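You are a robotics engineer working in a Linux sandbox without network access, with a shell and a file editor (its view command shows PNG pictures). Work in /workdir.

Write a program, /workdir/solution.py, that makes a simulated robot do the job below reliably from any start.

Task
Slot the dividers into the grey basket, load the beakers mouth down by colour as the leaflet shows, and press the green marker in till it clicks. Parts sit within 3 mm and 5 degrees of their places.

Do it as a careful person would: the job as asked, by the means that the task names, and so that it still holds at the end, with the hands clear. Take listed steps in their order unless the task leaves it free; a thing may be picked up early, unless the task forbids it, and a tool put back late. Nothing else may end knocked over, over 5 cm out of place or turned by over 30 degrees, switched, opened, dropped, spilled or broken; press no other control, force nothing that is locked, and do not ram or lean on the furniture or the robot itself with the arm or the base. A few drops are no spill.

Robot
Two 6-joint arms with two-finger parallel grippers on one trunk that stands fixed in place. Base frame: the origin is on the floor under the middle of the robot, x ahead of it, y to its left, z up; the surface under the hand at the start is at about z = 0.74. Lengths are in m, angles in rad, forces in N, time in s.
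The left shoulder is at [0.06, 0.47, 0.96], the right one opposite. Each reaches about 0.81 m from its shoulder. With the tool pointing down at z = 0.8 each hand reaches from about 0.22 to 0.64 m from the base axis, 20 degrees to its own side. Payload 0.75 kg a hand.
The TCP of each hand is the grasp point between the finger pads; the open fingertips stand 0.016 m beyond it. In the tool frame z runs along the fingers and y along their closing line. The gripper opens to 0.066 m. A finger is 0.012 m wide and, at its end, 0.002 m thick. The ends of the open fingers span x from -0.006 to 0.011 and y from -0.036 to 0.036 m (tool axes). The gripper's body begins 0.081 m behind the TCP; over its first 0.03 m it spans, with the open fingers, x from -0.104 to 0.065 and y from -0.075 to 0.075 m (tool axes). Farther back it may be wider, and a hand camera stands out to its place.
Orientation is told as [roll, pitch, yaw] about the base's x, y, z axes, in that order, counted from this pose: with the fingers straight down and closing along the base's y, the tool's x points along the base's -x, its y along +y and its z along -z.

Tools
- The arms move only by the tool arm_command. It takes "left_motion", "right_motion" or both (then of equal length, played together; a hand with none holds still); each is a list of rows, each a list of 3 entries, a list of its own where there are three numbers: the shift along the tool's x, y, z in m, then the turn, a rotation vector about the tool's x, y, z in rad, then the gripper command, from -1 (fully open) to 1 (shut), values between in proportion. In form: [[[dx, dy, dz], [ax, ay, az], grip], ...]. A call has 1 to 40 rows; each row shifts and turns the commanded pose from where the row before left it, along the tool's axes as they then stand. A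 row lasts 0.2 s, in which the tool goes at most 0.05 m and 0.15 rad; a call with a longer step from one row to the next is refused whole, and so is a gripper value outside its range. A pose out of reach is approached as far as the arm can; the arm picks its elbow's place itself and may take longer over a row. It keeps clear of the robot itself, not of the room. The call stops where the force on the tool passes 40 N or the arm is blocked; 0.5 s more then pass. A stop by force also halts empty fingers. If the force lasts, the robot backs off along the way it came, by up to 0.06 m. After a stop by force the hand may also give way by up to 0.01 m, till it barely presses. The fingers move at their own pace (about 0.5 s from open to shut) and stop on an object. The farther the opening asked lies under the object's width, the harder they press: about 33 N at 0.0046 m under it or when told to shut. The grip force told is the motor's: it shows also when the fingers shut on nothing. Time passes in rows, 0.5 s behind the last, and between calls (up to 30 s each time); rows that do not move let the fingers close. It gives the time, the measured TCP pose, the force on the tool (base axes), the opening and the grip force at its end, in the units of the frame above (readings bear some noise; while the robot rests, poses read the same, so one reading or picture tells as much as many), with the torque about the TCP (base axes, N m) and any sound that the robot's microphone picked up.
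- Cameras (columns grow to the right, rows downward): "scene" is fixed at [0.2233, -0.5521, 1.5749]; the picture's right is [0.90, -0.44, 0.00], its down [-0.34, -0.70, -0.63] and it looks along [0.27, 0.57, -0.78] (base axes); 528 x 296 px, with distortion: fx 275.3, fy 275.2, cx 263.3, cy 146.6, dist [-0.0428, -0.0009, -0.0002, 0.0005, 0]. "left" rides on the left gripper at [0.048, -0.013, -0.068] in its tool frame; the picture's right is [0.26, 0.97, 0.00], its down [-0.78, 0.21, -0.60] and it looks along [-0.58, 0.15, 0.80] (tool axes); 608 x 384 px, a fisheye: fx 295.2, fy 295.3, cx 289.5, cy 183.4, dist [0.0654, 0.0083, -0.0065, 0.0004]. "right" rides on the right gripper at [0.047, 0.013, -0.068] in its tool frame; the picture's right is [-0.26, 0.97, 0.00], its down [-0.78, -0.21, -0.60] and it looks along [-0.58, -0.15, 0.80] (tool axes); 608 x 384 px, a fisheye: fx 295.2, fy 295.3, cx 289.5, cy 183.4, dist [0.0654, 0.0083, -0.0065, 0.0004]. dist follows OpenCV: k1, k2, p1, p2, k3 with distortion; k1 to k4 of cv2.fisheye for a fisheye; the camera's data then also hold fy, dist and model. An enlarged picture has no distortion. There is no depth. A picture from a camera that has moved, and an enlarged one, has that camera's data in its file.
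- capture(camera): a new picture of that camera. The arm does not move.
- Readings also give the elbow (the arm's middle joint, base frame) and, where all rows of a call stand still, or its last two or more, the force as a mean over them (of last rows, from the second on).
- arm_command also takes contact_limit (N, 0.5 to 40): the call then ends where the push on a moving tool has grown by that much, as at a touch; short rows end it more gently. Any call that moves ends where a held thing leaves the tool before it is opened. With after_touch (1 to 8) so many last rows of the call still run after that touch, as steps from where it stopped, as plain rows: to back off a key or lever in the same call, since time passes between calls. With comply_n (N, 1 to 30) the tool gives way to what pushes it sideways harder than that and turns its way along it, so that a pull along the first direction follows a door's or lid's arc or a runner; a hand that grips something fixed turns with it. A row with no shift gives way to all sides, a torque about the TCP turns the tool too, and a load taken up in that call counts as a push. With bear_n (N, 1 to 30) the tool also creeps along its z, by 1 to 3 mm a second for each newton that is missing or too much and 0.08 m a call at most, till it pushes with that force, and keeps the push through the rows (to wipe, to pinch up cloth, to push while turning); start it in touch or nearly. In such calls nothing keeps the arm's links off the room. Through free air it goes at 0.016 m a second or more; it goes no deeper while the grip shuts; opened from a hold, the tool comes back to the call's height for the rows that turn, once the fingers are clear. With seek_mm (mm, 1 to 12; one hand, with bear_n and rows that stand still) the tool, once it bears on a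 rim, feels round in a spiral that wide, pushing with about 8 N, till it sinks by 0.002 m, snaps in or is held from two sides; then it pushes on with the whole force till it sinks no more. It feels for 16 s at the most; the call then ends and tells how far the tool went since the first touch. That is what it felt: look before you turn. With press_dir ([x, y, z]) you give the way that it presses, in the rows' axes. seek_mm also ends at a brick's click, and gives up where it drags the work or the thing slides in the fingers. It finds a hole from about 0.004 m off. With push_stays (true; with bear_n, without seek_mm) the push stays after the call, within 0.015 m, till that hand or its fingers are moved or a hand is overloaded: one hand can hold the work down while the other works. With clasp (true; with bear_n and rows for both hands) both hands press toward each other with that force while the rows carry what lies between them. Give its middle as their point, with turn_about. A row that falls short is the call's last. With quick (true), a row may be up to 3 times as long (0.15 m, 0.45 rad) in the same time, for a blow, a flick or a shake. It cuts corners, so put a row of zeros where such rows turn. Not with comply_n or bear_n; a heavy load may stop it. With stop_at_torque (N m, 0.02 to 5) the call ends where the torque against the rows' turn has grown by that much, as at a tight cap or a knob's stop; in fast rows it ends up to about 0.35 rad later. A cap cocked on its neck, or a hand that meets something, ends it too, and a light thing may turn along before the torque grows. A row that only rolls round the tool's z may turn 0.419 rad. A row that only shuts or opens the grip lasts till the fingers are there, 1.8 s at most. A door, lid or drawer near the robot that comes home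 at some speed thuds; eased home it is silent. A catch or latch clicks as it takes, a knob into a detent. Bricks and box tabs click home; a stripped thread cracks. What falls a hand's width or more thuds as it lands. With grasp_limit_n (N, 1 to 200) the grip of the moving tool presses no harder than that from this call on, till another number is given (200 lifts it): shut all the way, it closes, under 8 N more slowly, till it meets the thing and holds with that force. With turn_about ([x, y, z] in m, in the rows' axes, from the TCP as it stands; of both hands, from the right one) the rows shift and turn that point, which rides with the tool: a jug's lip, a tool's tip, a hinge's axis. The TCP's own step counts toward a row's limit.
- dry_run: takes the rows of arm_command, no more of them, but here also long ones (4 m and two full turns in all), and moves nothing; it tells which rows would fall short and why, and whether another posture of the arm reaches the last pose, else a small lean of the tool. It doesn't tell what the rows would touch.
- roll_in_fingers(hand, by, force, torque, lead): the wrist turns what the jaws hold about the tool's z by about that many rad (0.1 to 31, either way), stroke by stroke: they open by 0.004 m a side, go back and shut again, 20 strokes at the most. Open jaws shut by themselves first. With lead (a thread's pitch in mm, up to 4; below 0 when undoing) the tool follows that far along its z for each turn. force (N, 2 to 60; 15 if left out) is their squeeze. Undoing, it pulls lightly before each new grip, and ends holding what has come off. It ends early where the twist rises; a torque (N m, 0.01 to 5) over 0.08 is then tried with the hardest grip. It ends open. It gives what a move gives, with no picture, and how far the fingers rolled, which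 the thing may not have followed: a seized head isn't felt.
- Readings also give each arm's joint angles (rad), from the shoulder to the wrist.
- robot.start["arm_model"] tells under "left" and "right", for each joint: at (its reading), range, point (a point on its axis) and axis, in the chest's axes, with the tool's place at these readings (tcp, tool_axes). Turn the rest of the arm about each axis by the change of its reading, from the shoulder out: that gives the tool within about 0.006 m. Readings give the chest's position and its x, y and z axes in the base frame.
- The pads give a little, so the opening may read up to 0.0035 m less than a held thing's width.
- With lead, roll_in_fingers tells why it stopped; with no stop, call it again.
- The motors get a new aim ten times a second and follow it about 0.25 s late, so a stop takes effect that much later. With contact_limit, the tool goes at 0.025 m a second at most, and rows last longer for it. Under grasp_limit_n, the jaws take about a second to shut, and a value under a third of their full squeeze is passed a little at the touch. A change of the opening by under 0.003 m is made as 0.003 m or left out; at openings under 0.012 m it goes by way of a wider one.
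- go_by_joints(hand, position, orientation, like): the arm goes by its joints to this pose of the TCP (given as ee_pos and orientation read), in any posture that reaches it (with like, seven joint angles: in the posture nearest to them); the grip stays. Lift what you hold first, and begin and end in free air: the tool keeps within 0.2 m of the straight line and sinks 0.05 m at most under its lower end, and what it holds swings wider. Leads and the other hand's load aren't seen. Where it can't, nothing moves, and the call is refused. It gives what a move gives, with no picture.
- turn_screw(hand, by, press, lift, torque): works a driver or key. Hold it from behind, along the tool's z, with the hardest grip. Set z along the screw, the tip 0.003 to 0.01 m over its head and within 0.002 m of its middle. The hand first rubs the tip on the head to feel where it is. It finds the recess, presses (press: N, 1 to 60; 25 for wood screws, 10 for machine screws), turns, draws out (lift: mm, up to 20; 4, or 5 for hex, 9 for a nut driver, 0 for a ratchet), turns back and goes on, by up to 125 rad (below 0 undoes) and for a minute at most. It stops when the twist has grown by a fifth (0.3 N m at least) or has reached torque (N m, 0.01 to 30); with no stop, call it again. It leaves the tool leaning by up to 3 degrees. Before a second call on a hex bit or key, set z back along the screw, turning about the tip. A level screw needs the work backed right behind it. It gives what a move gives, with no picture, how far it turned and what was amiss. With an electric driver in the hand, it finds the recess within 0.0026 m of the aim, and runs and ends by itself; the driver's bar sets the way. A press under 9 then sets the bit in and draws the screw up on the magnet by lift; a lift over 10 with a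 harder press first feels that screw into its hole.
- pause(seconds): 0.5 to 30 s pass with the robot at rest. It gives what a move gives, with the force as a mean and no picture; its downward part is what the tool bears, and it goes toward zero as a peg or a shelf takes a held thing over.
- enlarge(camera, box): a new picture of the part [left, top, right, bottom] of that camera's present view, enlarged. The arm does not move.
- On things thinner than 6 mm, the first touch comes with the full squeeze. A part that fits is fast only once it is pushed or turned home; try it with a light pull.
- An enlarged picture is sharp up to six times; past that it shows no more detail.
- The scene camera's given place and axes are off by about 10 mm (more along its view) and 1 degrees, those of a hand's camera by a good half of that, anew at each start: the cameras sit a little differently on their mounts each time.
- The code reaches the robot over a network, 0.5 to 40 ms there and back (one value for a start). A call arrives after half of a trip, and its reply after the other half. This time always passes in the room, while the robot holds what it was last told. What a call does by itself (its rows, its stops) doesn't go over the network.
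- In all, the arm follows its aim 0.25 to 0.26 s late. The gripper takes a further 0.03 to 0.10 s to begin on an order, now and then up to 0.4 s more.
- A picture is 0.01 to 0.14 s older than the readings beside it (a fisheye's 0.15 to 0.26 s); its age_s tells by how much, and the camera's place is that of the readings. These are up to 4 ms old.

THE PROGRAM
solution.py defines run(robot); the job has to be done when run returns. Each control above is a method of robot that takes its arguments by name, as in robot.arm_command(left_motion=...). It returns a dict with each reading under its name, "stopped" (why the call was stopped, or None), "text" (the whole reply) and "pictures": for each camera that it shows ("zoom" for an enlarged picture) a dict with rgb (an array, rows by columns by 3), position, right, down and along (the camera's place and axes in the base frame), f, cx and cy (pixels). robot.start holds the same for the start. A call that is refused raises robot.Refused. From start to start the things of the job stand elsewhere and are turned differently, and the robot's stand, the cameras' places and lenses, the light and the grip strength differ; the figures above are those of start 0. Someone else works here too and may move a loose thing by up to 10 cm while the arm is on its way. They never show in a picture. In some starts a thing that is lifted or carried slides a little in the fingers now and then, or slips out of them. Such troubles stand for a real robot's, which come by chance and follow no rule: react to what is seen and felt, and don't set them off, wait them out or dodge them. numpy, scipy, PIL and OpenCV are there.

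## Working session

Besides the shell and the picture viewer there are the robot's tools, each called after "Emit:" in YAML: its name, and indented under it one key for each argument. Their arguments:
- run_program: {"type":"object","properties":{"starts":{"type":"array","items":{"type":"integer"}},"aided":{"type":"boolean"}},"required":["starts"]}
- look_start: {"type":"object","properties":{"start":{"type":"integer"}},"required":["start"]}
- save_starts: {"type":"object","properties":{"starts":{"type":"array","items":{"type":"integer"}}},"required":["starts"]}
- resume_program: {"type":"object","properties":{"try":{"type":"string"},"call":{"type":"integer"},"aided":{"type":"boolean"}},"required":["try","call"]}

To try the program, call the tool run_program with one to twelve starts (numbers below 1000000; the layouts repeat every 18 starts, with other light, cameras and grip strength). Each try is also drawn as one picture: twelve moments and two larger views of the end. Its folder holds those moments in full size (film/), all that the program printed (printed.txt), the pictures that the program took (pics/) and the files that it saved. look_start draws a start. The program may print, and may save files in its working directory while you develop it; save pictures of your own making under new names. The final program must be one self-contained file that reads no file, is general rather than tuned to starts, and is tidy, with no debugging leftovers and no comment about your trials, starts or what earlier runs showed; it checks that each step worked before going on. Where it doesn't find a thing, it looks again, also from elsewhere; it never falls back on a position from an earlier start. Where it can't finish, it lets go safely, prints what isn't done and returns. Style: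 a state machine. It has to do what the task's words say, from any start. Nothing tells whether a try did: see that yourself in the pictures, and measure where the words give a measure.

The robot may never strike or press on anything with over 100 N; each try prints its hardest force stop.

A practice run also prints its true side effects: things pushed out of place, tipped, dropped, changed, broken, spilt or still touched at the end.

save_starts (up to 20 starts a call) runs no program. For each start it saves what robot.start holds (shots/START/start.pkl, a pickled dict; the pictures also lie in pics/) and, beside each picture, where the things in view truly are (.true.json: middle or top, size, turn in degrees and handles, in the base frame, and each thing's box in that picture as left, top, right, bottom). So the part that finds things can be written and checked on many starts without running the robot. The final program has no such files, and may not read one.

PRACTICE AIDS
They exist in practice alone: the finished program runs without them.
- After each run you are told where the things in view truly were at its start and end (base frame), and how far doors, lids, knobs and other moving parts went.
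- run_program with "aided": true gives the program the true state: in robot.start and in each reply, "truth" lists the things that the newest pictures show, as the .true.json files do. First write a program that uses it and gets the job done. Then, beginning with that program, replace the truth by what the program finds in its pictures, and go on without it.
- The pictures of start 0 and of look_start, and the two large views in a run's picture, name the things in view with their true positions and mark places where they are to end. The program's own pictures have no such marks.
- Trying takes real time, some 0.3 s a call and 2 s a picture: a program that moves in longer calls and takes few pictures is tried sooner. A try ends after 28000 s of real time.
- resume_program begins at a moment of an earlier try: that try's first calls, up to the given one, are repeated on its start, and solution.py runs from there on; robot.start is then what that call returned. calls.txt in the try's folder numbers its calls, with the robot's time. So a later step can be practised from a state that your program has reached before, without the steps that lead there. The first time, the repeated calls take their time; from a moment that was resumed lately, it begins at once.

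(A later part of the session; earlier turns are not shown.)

View /tmp/a.png

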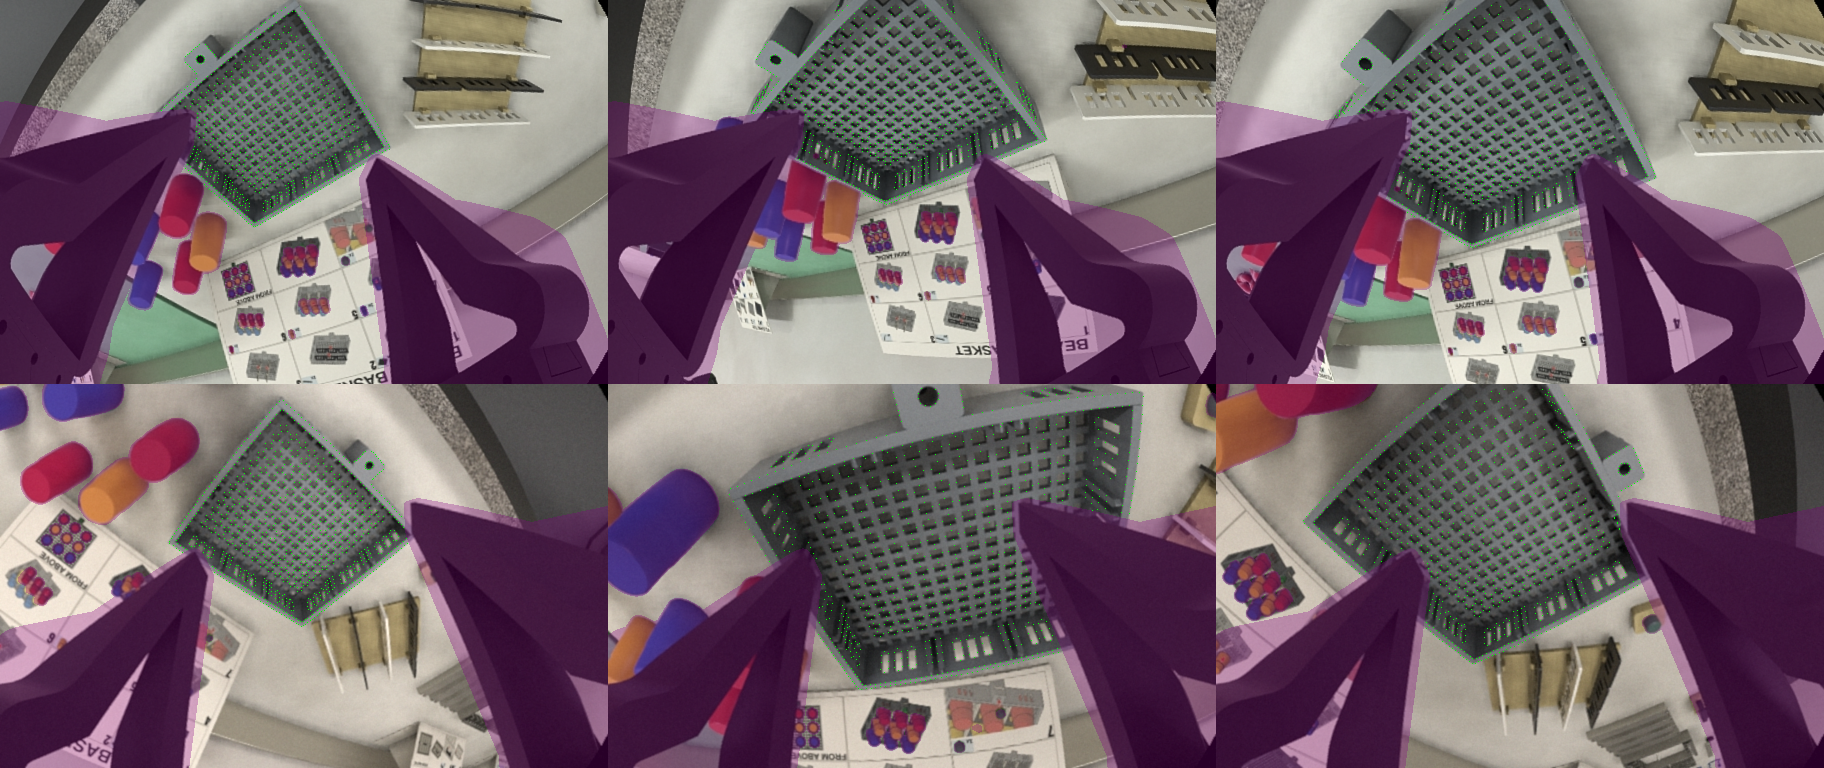

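```bash
cd /workdir && ls -la . src dev runs | head -80
```

```text
.:
total 44
drwxr-xr-x  8 agent agent 4096 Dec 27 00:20 .
drwxr-xr-x 22 root  root  4096 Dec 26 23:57 ..
drwxr-xr-x  2 agent agent 4096 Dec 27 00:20 dev
drwxr-xr-x  2 agent agent 4096 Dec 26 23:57 pics
drwxr-xr-x 21 agent agent 4096 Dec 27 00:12 runs
drwxr-xr-x 20 agent agent 4096 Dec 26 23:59 shots
-rw-r--r--  1 agent agent 7263 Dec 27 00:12 solution.py
drwxr-xr-x  2 agent agent 4096 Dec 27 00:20 src
drwxr-xr-x  3 agent agent 4096 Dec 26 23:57 start0

dev:
total 84
drwxr-xr-x 2 agent agent 4096 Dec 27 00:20 .
drwxr-xr-x 8 agent agent 4096 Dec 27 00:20 ..
-rw-r--r-- 1 agent agent 3214 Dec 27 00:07 base.py
-rw-r--r-- 1 agent agent  844 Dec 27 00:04 e1.py
-rw-r--r-- 1 agent agent 1075 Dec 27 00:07 e2.py
-rw-r--r-- 1 agent agent 2183 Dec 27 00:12 e3.py
-rw-r--r-- 1 agent agent 1658 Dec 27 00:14 fing.py
-rw-r--r-- 1 agent agent 4126 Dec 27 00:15 fing2.py
-rw-r--r-- 1 agent agent 1866 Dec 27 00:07 kin.py
-rw-r--r-- 1 agent agent 1005 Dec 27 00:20 lib.py
-rw-r--r-- 1 agent agent 4396 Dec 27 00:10 meas1.py
-rw-r--r-- 1 agent agent 2902 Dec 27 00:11 meas2.py
-rw-r--r-- 1 agent agent 1670 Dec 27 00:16 meas3.py
-rw-r--r-- 1 agent agent  659 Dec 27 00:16 meas4.py
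-rw-r--r-- 1 agent agent 1389 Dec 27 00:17 meas5.py
-rw-r--r-- 1 agent agent  657 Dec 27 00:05 mont.py
-rw-r--r-- 1 agent agent  892 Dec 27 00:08 st.py
-rw-r--r-- 1 agent agent 1764 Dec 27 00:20 t_basket.py
-rw-r--r-- 1 agent agent 2375 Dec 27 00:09 vis0.py

runs:
total 84
drwxr-xr-x 21 agent agent 4096 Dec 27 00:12 .
drwxr-xr-x  8 agent agent 4096 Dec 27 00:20 ..
drwxr-xr-x  4 agent agent 4096 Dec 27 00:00 002_start9
drwxr-xr-x  4 agent agent 4096 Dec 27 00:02 003_start1
drwxr-xr-x  4 agent agent 4096 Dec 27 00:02 003_start10
drwxr-xr-x  4 agent agent 4096 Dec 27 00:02 003_start13
drwxr-xr-x  4 agent agent 4096 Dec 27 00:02 003_start15
drwxr-xr-x  4 agent agent 4096 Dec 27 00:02 003_start19
drwxr-xr-x  4 agent agent 4096 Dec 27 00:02 003_start2
drwxr-xr-x  4 agent agent 4096 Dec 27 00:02 003_start22
drwxr-xr-x  4 agent agent 4096 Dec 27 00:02 003_start27
drwxr-xr-x  4 agent agent 4096 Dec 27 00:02 003_start3
drwxr-xr-x  4 agent agent 4096 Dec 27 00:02 003_start4
drwxr-xr-x  4 agent agent 4096 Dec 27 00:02 003_start5
drwxr-xr-x  4 agent agent 4096 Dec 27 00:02 003_start7
drwxr-xr-x  4 agent agent 4096 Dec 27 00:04 004_start13
drwxr-xr-x  4 agent agent 4096 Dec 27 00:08 005_start13
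drwxr-xr-x  4 agent agent 4096 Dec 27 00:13 006_start12
drwxr-xr-x  4 agent agent 4096 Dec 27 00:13 006_start17
drwxr-xr-x  4 agent agent 4096 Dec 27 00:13 006_start26
drwxr-xr-x  4 agent agent 4096 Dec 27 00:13 006_start34

src:
total 36
drwxr-xr-x 2 agent agent  4096 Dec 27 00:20 .
drwxr-xr-x 8 agent agent  4096 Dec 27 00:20 ..
-rw-r--r-- 1 agent agent  3038 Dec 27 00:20 p1_geometry.py
-rw-r--r-- 1 agent agent 21565 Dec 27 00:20 p2_vision.py
```

```bash
cd /workdir && cat src/p1_geometry.py src/p2_vision.py
```

```text
"""Slots four dividers into the basket, loads nine beakers by colour and presses the marker home.

The joint readings are only roughly right, so every grasp and every insertion is aimed with the
camera of the hand that does it: models of the parts are fitted to the edges in its pictures.
"""
import itertools

import cv2
import numpy as np
from scipy.spatial.transform import Rotation

# ----------------------------------------------------------------------------------------------
# Dimensions (m)
# ----------------------------------------------------------------------------------------------

TABLE = 0.74

# Basket frame: origin on the table under the middle of the floor, the marker's boss towards -y.
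BASKET_HALF = np.array([0.1175, 0.110])
WALL = 0.007
RIM = 0.052
FLOOR = 0.006
GRID_PITCH = np.array([0.015, 0.014])
GRID_HOLE = np.array([0.0098, 0.0089])
CELL_PITCH = np.array([0.075, 0.070])
BOSS = np.array([[-0.015, -0.136, 0.0], [0.015, -0.110, RIM]])
SOCKET = np.array([0.0, -0.123, RIM])
SOCKET_RADIUS = 0.00475

# Divider frame: origin in the middle of the lower edge, x along it, z up.
DIVIDER_LENGTH = {'black': 0.219, 'white': 0.204}
DIVIDER_PITCH = {'black': 0.075, 'white': 0.070}
DIVIDER_HEIGHT = 0.044
DIVIDER_THICKNESS = 0.004
STAND_PITCH = 0.052
STAND_FLOOR = 0.006

UP = np.array([0.0, 0.0, 1.0])
TOOL_DOWN = np.diag([-1.0, 1.0, -1.0])


# ----------------------------------------------------------------------------------------------
# Rigid transforms
# ----------------------------------------------------------------------------------------------

def pose(rotation=None, position=(0, 0, 0)):
    T = np.eye(4)
    if rotation is not None:
        T[:3, :3] = rotation
    T[:3, 3] = position
    return T


def shift(*vector):
    return pose(None, np.ravel(vector))


def inverse(T):
    return pose(T[:3, :3].T, -T[:3, :3].T @ T[:3, 3])


def rot(vector):
    return Rotation.from_rotvec(np.array(vector, float)).as_matrix()


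def rotvec(R):
    return Rotation.from_matrix(R[:3, :3]).as_rotvec()


def small_pose(x):
    """The pose of a 6-vector: shift, then rotation vector."""
    return pose(rot(x[3:6]), x[:3])


def pose_vector(T):
    return np.r_[T[:3, 3], rotvec(T)]


def flat_pose(x, y, yaw, z=TABLE):
    return pose(rot([0, 0, yaw]), [x, y, z])


def yaw_of(T):
    return np.arctan2(T[1, 0], T[0, 0])


def lean_of(T):
    return np.arccos(np.clip(T[2, 2], -1, 1))


def apply(T, points):
    return np.asarray(points) @ T[:3, :3].T + T[:3, 3]


def unit(v):
    return v / (np.linalg.norm(v, axis=-1, keepdims=True) + 1e-12)


def wrap(angle, period=2 * np.pi):
    return (angle + period / 2) % period - period / 2


def heading(angle):
    return np.array([np.cos(angle), np.sin(angle), 0.0])


def tool_rotation(yaw, tilt=0.0):
    """Fingers down, then swung by tilt towards the direction yaw; they close across that direction."""
    return rot([0, 0, yaw]) @ rot([0, -tilt, 0]) @ TOOL_DOWN


def box_corners(box):
    return np.array(list(itertools.product(*np.transpose(box))))


# ----------------------------------------------------------------------------------------------
# Pictures and edge models
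# ----------------------------------------------------------------------------------------------

def lookup(image, uv):
    """Interpolated values of an image at any array of pixel positions."""
    flat = np.float32(uv).reshape(-1, 2)
    count = len(flat)
    grid = np.zeros((-(-count // 1024) * 1024 + 1024, 2), np.float32)
    grid[:count] = flat
    values = cv2.remap(image, grid.reshape(-1, 1024, 2), None, cv2.INTER_LINEAR, borderMode=cv2.BORDER_REPLICATE)
    return values.reshape((-1,) + image.shape[2:])[:count].reshape(uv.shape[:-1] + image.shape[2:])


class View:
    """A picture, its lens, the camera's pose and a mask of the pixels that are not to be used."""

    def __init__(self, picture):
        self.rgb = picture['rgb']
        self.size = np.array(self.rgb.shape[1::-1])
        self.focal = np.array([picture['f'], picture.get('fy', picture['f'])])
        self.centre = np.array([picture['cx'], picture['cy']])
        self.lens = picture.get('model')
        self.dist = picture.get('dist')
        axes = np.transpose([picture['right'], picture['down'], picture['along']])
        self.pose = pose(Rotation.from_matrix(axes).as_matrix(), picture['position'])
        self.log_rgb = np.log(cv2.GaussianBlur(np.float32(self.rgb), (0, 0), 0.7) + 8)
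        self.grey = np.log(cv2.GaussianBlur(np.float32(self.rgb).mean(2), (0, 0), 0.7) + 15)
        self.blocked = np.zeros(self.rgb.shape[:2], np.uint8)

    def _stretch(self, t):
        k, t2 = self.dist, t * t
        if self.lens == 'fisheye':
            return 1 + t2 * (k[0] + t2 * (k[1] + t2 * (k[2] + t2 * k[3])))
        return 1 + np.minimum(t2, 2) * (k[0] + np.minimum(t2, 2) * k[1]) if self.lens else 1

    def project(self, points):
        """Pixels of points given in the camera's frame."""
        r = np.hypot(points[..., 0], points[..., 1]) + 1e-12
        if self.lens == 'fisheye':
            t = np.minimum(np.arctan2(r, points[..., 2]), 1.8)
        else:
            t = r / np.maximum(points[..., 2], 1e-4)
        return points[..., :2] * (t * self._stretch(t) / r)[..., None] * self.focal + self.centre

    def rays(self, uv):
        """Unit directions of pixels, in the camera's frame."""
        xy = (np.asarray(uv, float) - self.centre) / self.focal
        r = np.linalg.norm(xy, axis=-1, keepdims=True) + 1e-12
        t = r
        for _ in range(8):
            t = r / self._stretch(t)
        angle = t if self.lens == 'fisheye' else np.arctan(t)
        return np.concatenate([xy / r * np.sin(angle), np.cos(angle)], -1)

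    def pixels_of(self, points):
        """Pixels of points given in the base frame."""
        return self.project(apply(inverse(self.pose), points))

    def ground(self, uv, z):
        """Where pixels meet the level plane at height z, in the base frame."""
        rays = self.rays(uv) @ self.pose[:3, :3].T
        return self.pose[:3, 3] + rays * ((z - self.pose[2, 3]) / np.minimum(rays[..., 2:], -1e-3))

    def inside(self, uv, margin=4):
        return np.all((uv >= margin) & (uv < self.size - 1 - margin), -1)

    def usable(self, uv):
        return self.inside(uv) & (lookup(self.blocked, uv) == 0)

    def outline(self, points):
        """Mask of the convex hull of points given in the camera's frame."""
        i, j = np.triu_indices(len(points), 1)
        steps = np.linspace(0, 1, 9)[:, None, None]
        dense = (points[i] + steps * (points[j] - points[i])).reshape(-1, 3)
        dense = dense[dense[:, 2] > 0.003]
        mask = np.zeros_like(self.blocked)
        if len(dense) > 2:
            cv2.fillConvexPoly(mask, cv2.convexHull(np.int32(np.clip(self.project(dense), -4000, 4000))), 255)
        return mask

    def block(self, mask, margin=4):
        disc = cv2.getStructuringElement(cv2.MORPH_ELLIPSE, (2 * margin + 1,) * 2)
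        self.blocked |= cv2.dilate(np.uint8(mask > 0) * 255, disc)


class Edges:
    """Sample points on the edges of a part, in its own frame.

    Each has a direction, the normal of the face that must look at the camera (or zeros), the way to
    its brighter side (or zeros) and a weight for telling the right match from a wrong one.
    """

    def __init__(self, rows=None):
        self.rows = np.zeros((0, 13)) if rows is None else rows

    point = property(lambda self: self.rows[:, 0:3])
    along = property(lambda self: self.rows[:, 3:6])
    face = property(lambda self: self.rows[:, 6:9])
    bright = property(lambda self: self.rows[:, 9:12])
    weight = property(lambda self: self.rows[:, 12])

    def __len__(self):
        return len(self.rows)

    def __getitem__(self, index):
        return Edges(self.rows[index])

    def __add__(self, other):
        return Edges(np.vstack([self.rows, other.rows]))

    def moved(self, T):
        turned = [v @ T[:3, :3].T for v in (self.along, self.face, self.bright)]
        return Edges(np.column_stack([apply(T, self.point), *turned, self.weight]))

    def line(self, a, b, step, face=(0, 0, 0), bright=(0, 0, 0), weight=1.0):
        a, b = np.array(a, float), np.array(b, float)
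        count = max(1, round(np.linalg.norm(b - a) / step))
        points = a + (np.arange(count)[:, None] + 0.5) / count * (b - a)
        rest = np.tile(np.r_[unit(b - a), face, bright, weight], (count, 1))
        self.rows = np.vstack([self.rows, np.hstack([points, rest])])

    def rectangle(self, centre, u, v, step, face, outside=0, weight=1.0):
        """Sides of centre +-u +-v; outside is 1 if the outside is the brighter, -1 if the darker."""
        centre, u, v = (np.array(x, float) for x in (centre, u, v))
        for out, side in ((u, v), (-u, v), (v, u), (-v, u)):
            self.line(centre + out - side, centre + out + side, step, face, outside * unit(out), weight)

    def circle(self, centre, radius, count, outside=0, weight=1.0):
        for angle in np.arange(count) * 2 * np.pi / count:
            point, tangent = np.array(centre) + radius * heading(angle), 1e-4 * heading(angle + np.pi / 2)
            self.line(point - tangent, point + tangent, 1, UP, outside * heading(angle), weight)


def hidden_by(points, eye, boxes):
    """Which points have one of the boxes between them and the eye."""
    hidden = np.zeros(len(points), bool)
    way = eye - points + 1e-12
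    for low, high in boxes:
        a, b = (low + 3e-4 - points) / way, (high - 3e-4 - points) / way
        near, far = np.minimum(a, b).max(1), np.maximum(a, b).min(1)
        hidden |= (near < far) & (far > 0) & (near < 1)
    return hidden


def visible(view, edges, boxes, T):
    """The edges that the view shows of a part whose pose in the camera's frame is T."""
    eye = inverse(T)[:3, 3]
    sight = unit(eye - edges.point)
    edges = edges[((sight * edges.face).sum(1) > 0.08) | ~edges.face.any(1)]
    edges = edges[view.usable(view.project(apply(T, edges.point)))]
    return edges[~hidden_by(edges.point, eye, boxes)]


def edge_frames(view, edges, T):
    """Pixels of the edges, their normals towards the brighter side, and which have such a side."""
    placed = edges.moved(T)
    uv = view.project(placed.point)
    tangent = unit(view.project(placed.point + 1e-4 * placed.along) - uv)
    normal = tangent[:, ::-1] * [-1, 1]
    side = ((view.project(placed.point + 1e-4 * placed.bright) - uv) * normal).sum(1)
    return uv, normal * np.where(side < 0, -1, 1)[:, None], edges.bright.any(1)


def find_steps(image, uv, normal, signed, span, enough):
    """Offset and strength of the nearest good step in the image along each normal."""
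    offsets = np.arange(-span - 1.5, span + 1.6, 0.5)
    line = uv[:, None] + normal[:, None] * offsets[:, None]
    tangent = (normal[:, ::-1] * [-1, 1])[:, None]
    profile = sum(lookup(image, line + k * tangent) for k in (-1.3, 0, 1.3)) / 3
    slope, offsets = profile[:, 3:] - profile[:, :-3], offsets[1:-2] + 0.25
    slope = np.where(signed[:, None], slope, np.abs(slope))
    peak = (slope[:, 1:-1] >= slope[:, :-2]) & (slope[:, 1:-1] > slope[:, 2:])
    merit = peak * np.clip(slope[:, 1:-1], 0, enough) * np.exp(-0.5 * (offsets[1:-1] / span) ** 2)
    rows, best = np.arange(len(uv)), merit.argmax(1) + 1
    before, top, after = (slope[rows, best + k] for k in (-1, 0, 1))
    fine = 0.25 * (before - after) / np.minimum(before - 2 * top + after, -1e-9)
    return offsets[best] + np.clip(fine, -0.5, 0.5), np.where(merit.max(1) > 0, top, 0)


def pose_jacobian(view, points, normal, T):
    """Change of the points' pixels along their normals with a small motion in the part's frame."""
    uv = view.project(apply(T, points))
    slope = np.stack([((view.project(apply(T, points + 1e-5 * e)) - uv) * normal).sum(1) for e in np.eye(3)], 1) / 1e-5
    return np.hstack([slope, np.cross(points, slope)])


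class Fit:
    """A part's pose in the camera's frame, how sure it is, and the share of edges that matched."""

    def __init__(self, T, information, match, count):
        self.T, self.information, self.match, self.count = T, information, match, count


def fit_edges(view, shape, T, sigma, spans, image=None, faint=0.025, enough=0.2):
    """Refines the pose T of a part in the camera's frame; sigma tells how far T may be off.

    shape(T) gives the edges that are to be seen at a pose.
    """
    image = view.grey if image is None else image
    start, prior = T, np.diag(np.array(sigma, float) ** -2)
    information, match, count = np.zeros((6, 6)), 0.0, 0
    for span in spans:
        edges = shape(T)
        if len(edges) < 8:
            return Fit(T, np.zeros((6, 6)), 0.0, 0)
        uv, normal, signed = edge_frames(view, edges, T)
        offset, strength = find_steps(image, uv, normal, signed, span, enough)
        target, found = uv + normal * offset[:, None], strength > faint
        for _ in range(4):
            error = ((target - view.project(apply(T, edges.point))) * normal).sum(1)
            weight = found / (1 + (error / (0.3 * span)) ** 2) ** 2 / max(0.6, 0.4 * span) ** 2
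            J = pose_jacobian(view, edges.point, normal, T)
            information = J.T @ (J * weight[:, None])
            pull = J.T @ (weight * error) - prior @ pose_vector(inverse(start) @ T)
            T = T @ small_pose(np.linalg.solve(information + prior, pull))
        good = found & (np.abs(error) < 0.8 * view.focal[0] / 300)
        match, count = good @ edges.weight / edges.weight.sum(), int(good.sum())
    return Fit(T, information, match, count)


def search_edges(view, edges, T, moves, blur, image=None, enough=0.15):
    """Scores poses T @ move by the contrast that they put under the edges."""
    image = cv2.GaussianBlur(view.grey if image is None else image, (0, 0), blur)
    slopes = np.dstack([cv2.Sobel(image, cv2.CV_32F, *d) for d in ((1, 0), (0, 1))]) * blur * 0.31
    slopes[view.blocked > 0] = 0
    slopes[[0, -1]] = slopes[:, [0, -1]] = 0
    _, normal, signed = edge_frames(view, edges, T)
    scores = []
    for chunk in np.array_split(T @ moves, 1 + len(moves) * len(edges) // 200000):
        points = np.einsum('kij,nj->kni', chunk[:, :3, :3], edges.point) + chunk[:, None, :3, 3]
        slope = lookup(slopes, view.project(points))
        across = (slope * normal).sum(-1)
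        sideways = np.abs((slope * normal[:, ::-1] * [-1, 1]).sum(-1))
        merit = np.clip(np.where(signed, across, np.abs(across)) - sideways, -enough, enough)
        scores.append(merit @ edges.weight / edges.weight.sum() / enough)
    return np.concatenate(scores)


def level_moves(reach, step, turn=0.0, turn_step=1.0):
    """A lattice of shifts and turns in a part's level plane."""
    ticks = np.arange(-round(reach / step), round(reach / step) + 1) * step
    turns = np.arange(-round(turn / turn_step), round(turn / turn_step) + 1) * turn_step
    x, y, yaw = (m.ravel() for m in np.meshgrid(ticks, ticks, turns))
    moves = np.tile(np.eye(4), (len(x), 1, 1))
    moves[:, :3, :3] = rot(np.outer(yaw, UP))
    moves[:, 0, 3], moves[:, 1, 3] = x, y
    return moves


def best_apart(moves, scores, count, distance):
    """The best moves that lie at least some way from each other."""
    chosen, scores = [], scores.copy()
    for _ in range(count):
        best = scores.argmax()
        if scores[best] == -np.inf:
            break
        chosen.append(moves[best])
        scores[np.linalg.norm(moves[:, :3, 3] - moves[best, :3, 3], axis=1) < distance] = -np.inf
    return chosen


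class Plan:
    """A view laid out on a level plane of the base frame: rows along x, columns along y."""

    def __init__(self, view, z, low=(0.10, -0.70), high=(0.95, 0.85), step=0.004):
        self.low, self.step = np.array(low), step
        x, y = np.meshgrid(*(np.arange(a, b, step) for a, b in zip(low, high)), indexing='ij')
        points = apply(inverse(view.pose), np.dstack([x, y, np.full_like(x, z)]))
        self.uv = view.project(points)
        self.seen = view.usable(self.uv) & (points[..., 2] > 0.02)

    def of(self, image):
        return lookup(image, self.uv) * self.seen

    def match(self, image, template, half, yaws, count, apart):
        """Best (x, y, yaw, score) for a pattern template(x, y) of the given half size."""
        ticks = np.arange(-round(half / self.step), round(half / self.step) + 1) * self.step
        x, y = np.meshgrid(ticks, ticks, indexing='ij')
        scores = []
        for yaw in yaws:
            kernel = np.float32(template(x * np.cos(yaw) + y * np.sin(yaw), y * np.cos(yaw) - x * np.sin(yaw)))
            kernel /= kernel[kernel > 0].sum()
            scores.append(cv2.filter2D(np.float32(image), -1, kernel, borderType=cv2.BORDER_CONSTANT))
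        best, turn = np.max(scores, 0), np.argmax(scores, 0)
        found = []
        for _ in range(count):
            i, j = np.unravel_index(best.argmax(), best.shape)
            found.append((*(self.low + np.array([i, j]) * self.step), yaws[turn[i, j]], float(best[i, j])))
            cv2.circle(best, (int(j), int(i)), round(apart / self.step), -1e9, -1)
        return found


class Colours:
    """A view's colours, taken against the table's so that light and colour cast drop out."""

    def __init__(self, view):
        rgb = view.log_rgb
        level = rgb.mean(2)
        plain = (np.ptp(rgb, axis=2) < 0.4) & (view.blocked == 0)
        plain &= level >= np.percentile(level[plain], 75) if plain.any() else True
        table = np.median(rgb[plain], 0) if plain.any() else np.full(3, 5.2)
        self.level = level - table.mean()
        red, green, blue = np.moveaxis(rgb - table, 2, 0)
        self.strength = {'red': red - np.maximum(green, blue) - np.abs(green - blue),
                         'yellow': np.minimum(red, green + 0.2) - blue,
                         'blue': blue - red,
                         'green': green - np.maximum(red, blue)}
        self.vivid = np.ptp(rgb - table, axis=2)
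        self.cold = blue - red


# ----------------------------------------------------------------------------------------------
# The fingers, as the hand's own camera sees them
# ----------------------------------------------------------------------------------------------

# One finger in the tool's frame, y counted outwards from the tip's inner face.
FINGER_LINES = (((0.01325, 0.01397, -0.012), (0.00777, 0.00239, 0.015)),
                ((0.0042, 0.0001, 0.01593), (-0.0042, 0.0001, 0.01513)),
                ((-0.00244, 0.00021, 0.014), (-0.0228, 0.00583, -0.042)))
FINGER_HULLS = (((0.007, 0, 0.016), (0.007, 0.0025, 0.016), (-0.003, 0, 0.016), (0.015, 0.016, -0.016),
                 (0.016, 0.003, -0.016), (-0.026, 0.007, -0.05), (-0.026, 0.03, -0.05), (0.018, 0.03, -0.05)),
                tuple((x, y, z) for x, z in ((0.015, -0.016), (0.024, -0.028), (0.027, -0.037), (0.022, -0.05),
                                             (0.02, -0.075), (-0.026, -0.075), (-0.026, -0.05))
                      for y in (0.005, 0.016 if z > -0.02 else 0.03)))
CAMERA_MOUNT = {'left': pose(rot([-0.54395, -0.4188, 1.26416]), [0.0474, -0.0126, -0.0678]),
                'right': pose(rot([-0.44819, -0.5825, 1.75955]), [0.0474, 0.0126, -0.0678])}


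def finger_points(points, side, gap):
    return (np.array(points) + [0, gap / 2, 0]) * [1, side, 1]


def block_fingers(view, mount, gap):
    for side in (-1, 1):
        for hull in FINGER_HULLS:
            view.block(view.outline(apply(inverse(mount), finger_points(hull, side, gap))), 5)


def finger_edges(gap):
    edges = Edges()
    for side in (-1, 1):
        for line, step, out in zip(FINGER_LINES, (0.002, 0.0011, 0.0024), ((0, side, 1), UP, (-1, -side, 0))):
            a, b = finger_points(line, side, gap)
            edges.line(a + 0.08 * (b - a), b - 0.08 * (b - a), step, bright=out)
    return edges


def fit_mount(view, nominal, gap):
    """The tool's pose in the camera's frame, from the outline of the open fingers."""
    edges, T = finger_edges(gap), inverse(nominal)
    ticks = np.arange(-12, 13) * 0.001
    moves = np.array([shift(nominal[:3, :3] @ [x, y, 1.8 * z]) for x, y, z in itertools.product(ticks, repeat=3)])
    T = T @ moves[search_edges(view, edges, T, moves, 1.8, enough=0.6).argmax()]
    return fit_edges(view, lambda T: visible(view, edges, (), T), T, [0.004] * 3 + [0.008] * 3, (4, 2.5, 1.5, 1.5),
                     faint=0.1, enough=0.6)


# ----------------------------------------------------------------------------------------------
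# The basket
# ----------------------------------------------------------------------------------------------

def basket_model():
    """Edges of the basket and the boxes that can hide them."""
    edges, boxes = Edges(), [BOSS]
    for i, j in itertools.product(range(-6, 7), repeat=2):
        edges.rectangle([*(GRID_PITCH * [i, j]), FLOOR], [GRID_HOLE[0] / 2, 0, 0], [0, GRID_HOLE[1] / 2, 0],
                        1, UP, 1, 0.4)
    for axis, sign in itertools.product((0, 1), (-1, 1)):
        out, along = sign * np.eye(3)[axis], np.eye(3)[1 - axis]
        outer, half, pitch = BASKET_HALF[axis], BASKET_HALF[1 - axis], CELL_PITCH[1 - axis]
        inner, top, front = outer - WALL, RIM * UP, (axis, sign) == (1, -1)
        for a, b in ((-half, -0.016), (0.016, half)) if front else ((-half, half),):
            edges.line(out * outer + along * a + top, out * outer + along * b + top, 0.005)
        edges.line(out * inner - along * (half - WALL) + top, out * inner + along * (half - WALL) + top, 0.005)
        for cell, k in itertools.product((-1, 1) if front else (-1, 0, 1), (-1, 0, 1)):
            for depth, face in ((inner, -out), (outer, out)):
                edges.rectangle(out * depth + along * (cell * pitch + k * 0.014) + 0.0273 * UP,
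                                along * 0.004, 0.0133 * UP, 0.009, face, weight=0.6)
        for groove, k in itertools.product((-0.5, 0.5), (-0.0077, -0.0027, 0.0027, 0.0077)):
            foot = out * (inner - 0.005) + along * (groove * pitch + k)
            edges.line(foot + 0.01 * UP, foot + 0.045 * UP, 0.009, -out, weight=0.6)
        corners = np.array([out * inner - along * half, out * outer + along * half + top])
        boxes.append(np.array([corners.min(0), corners.max(0)]))
    (x, y0, _), (_, y1, _) = BOSS
    for a, b in (((x, y0 + 0.003), (x, y1 - 0.003)), ((-x, y0 + 0.003), (-x, y1 - 0.003)),
                 ((x + 0.003, y0), (-x - 0.003, y0))):
        edges.line([*a, RIM], [*b, RIM], 0.003, weight=2)
    edges.circle(SOCKET, SOCKET_RADIUS, 12, 1, 2)
    return edges, boxes


BASKET_EDGES, BASKET_BOXES = basket_model()


def basket_candidates(view, colours):
    """Rough (x, y, yaw) of patches that have the basket's size and colour."""
    like = np.clip(np.minimum((-colours.level - 0.12) / 0.15, (colours.cold - 0.0) / 0.06), 0, 1)
    like = np.where(colours.vivid > 0.5, 0.5, like * (colours.level > -1.5))
    plan = Plan(view, TABLE + RIM / 2, (0.15, -0.40), (0.85, 0.55))

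    def square(x, y):
        size = np.maximum(np.abs(x), np.abs(y))
        return (size < 0.115) - 1.5 * ((size > 0.125) & (size < 0.15))

    found = plan.match(plan.of(np.float32(like - 0.4)), square, 0.21, np.arange(0, np.pi / 2, np.pi / 36), 2, 0.06)
    return [spot[:3] for spot in found if spot[3] > 0.1]


def fit_basket(view, T, boxes=(), doubt=0.003, tilt=0.01):
    """Fits the basket near the pose T in the camera's frame, which may be off by doubt and tilt."""
    boxes = BASKET_BOXES + list(boxes)

    def shape(T):
        return visible(view, BASKET_EDGES, boxes, T)

    edges = shape(T)
    if len(edges) < 30:
        return Fit(T, np.zeros((6, 6)), 0.0, 0)
    scale = view.focal[0] / np.median(np.linalg.norm(apply(T, edges.point), axis=1))
    step = max(0.0015, doubt / 8)
    if doubt > 0.012:
        edges = edges[edges.weight >= 1]
    edges = edges[::1 + len(edges) // 400]
    moves = level_moves(doubt, step, min(4 * doubt, 0.1), step / 0.11)
    scores = search_edges(view, edges, T, moves, max(1.0, 0.6 * step * scale))
    sigma = [doubt + 0.002] * 3 + [tilt, tilt, tilt + 2 * doubt]
    fits = []
    for move in best_apart(moves, scores, 1 if doubt < 0.005 else 3, 0.006):
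        start = T @ move
        if tilt > 0.02:
            start = fit_edges(view, lambda T: (e := shape(T))[e.weight >= 1], start, sigma,
                              np.array([0.007, 0.005, 0.003, 0.002]) * scale, enough=0.4).T
        fits.append(fit_edges(view, shape, start, sigma, (max(2.5, 0.0025 * scale), 2.5, 1.5, 1.2)))
    return max(fits, key=lambda fit: fit.match)
```

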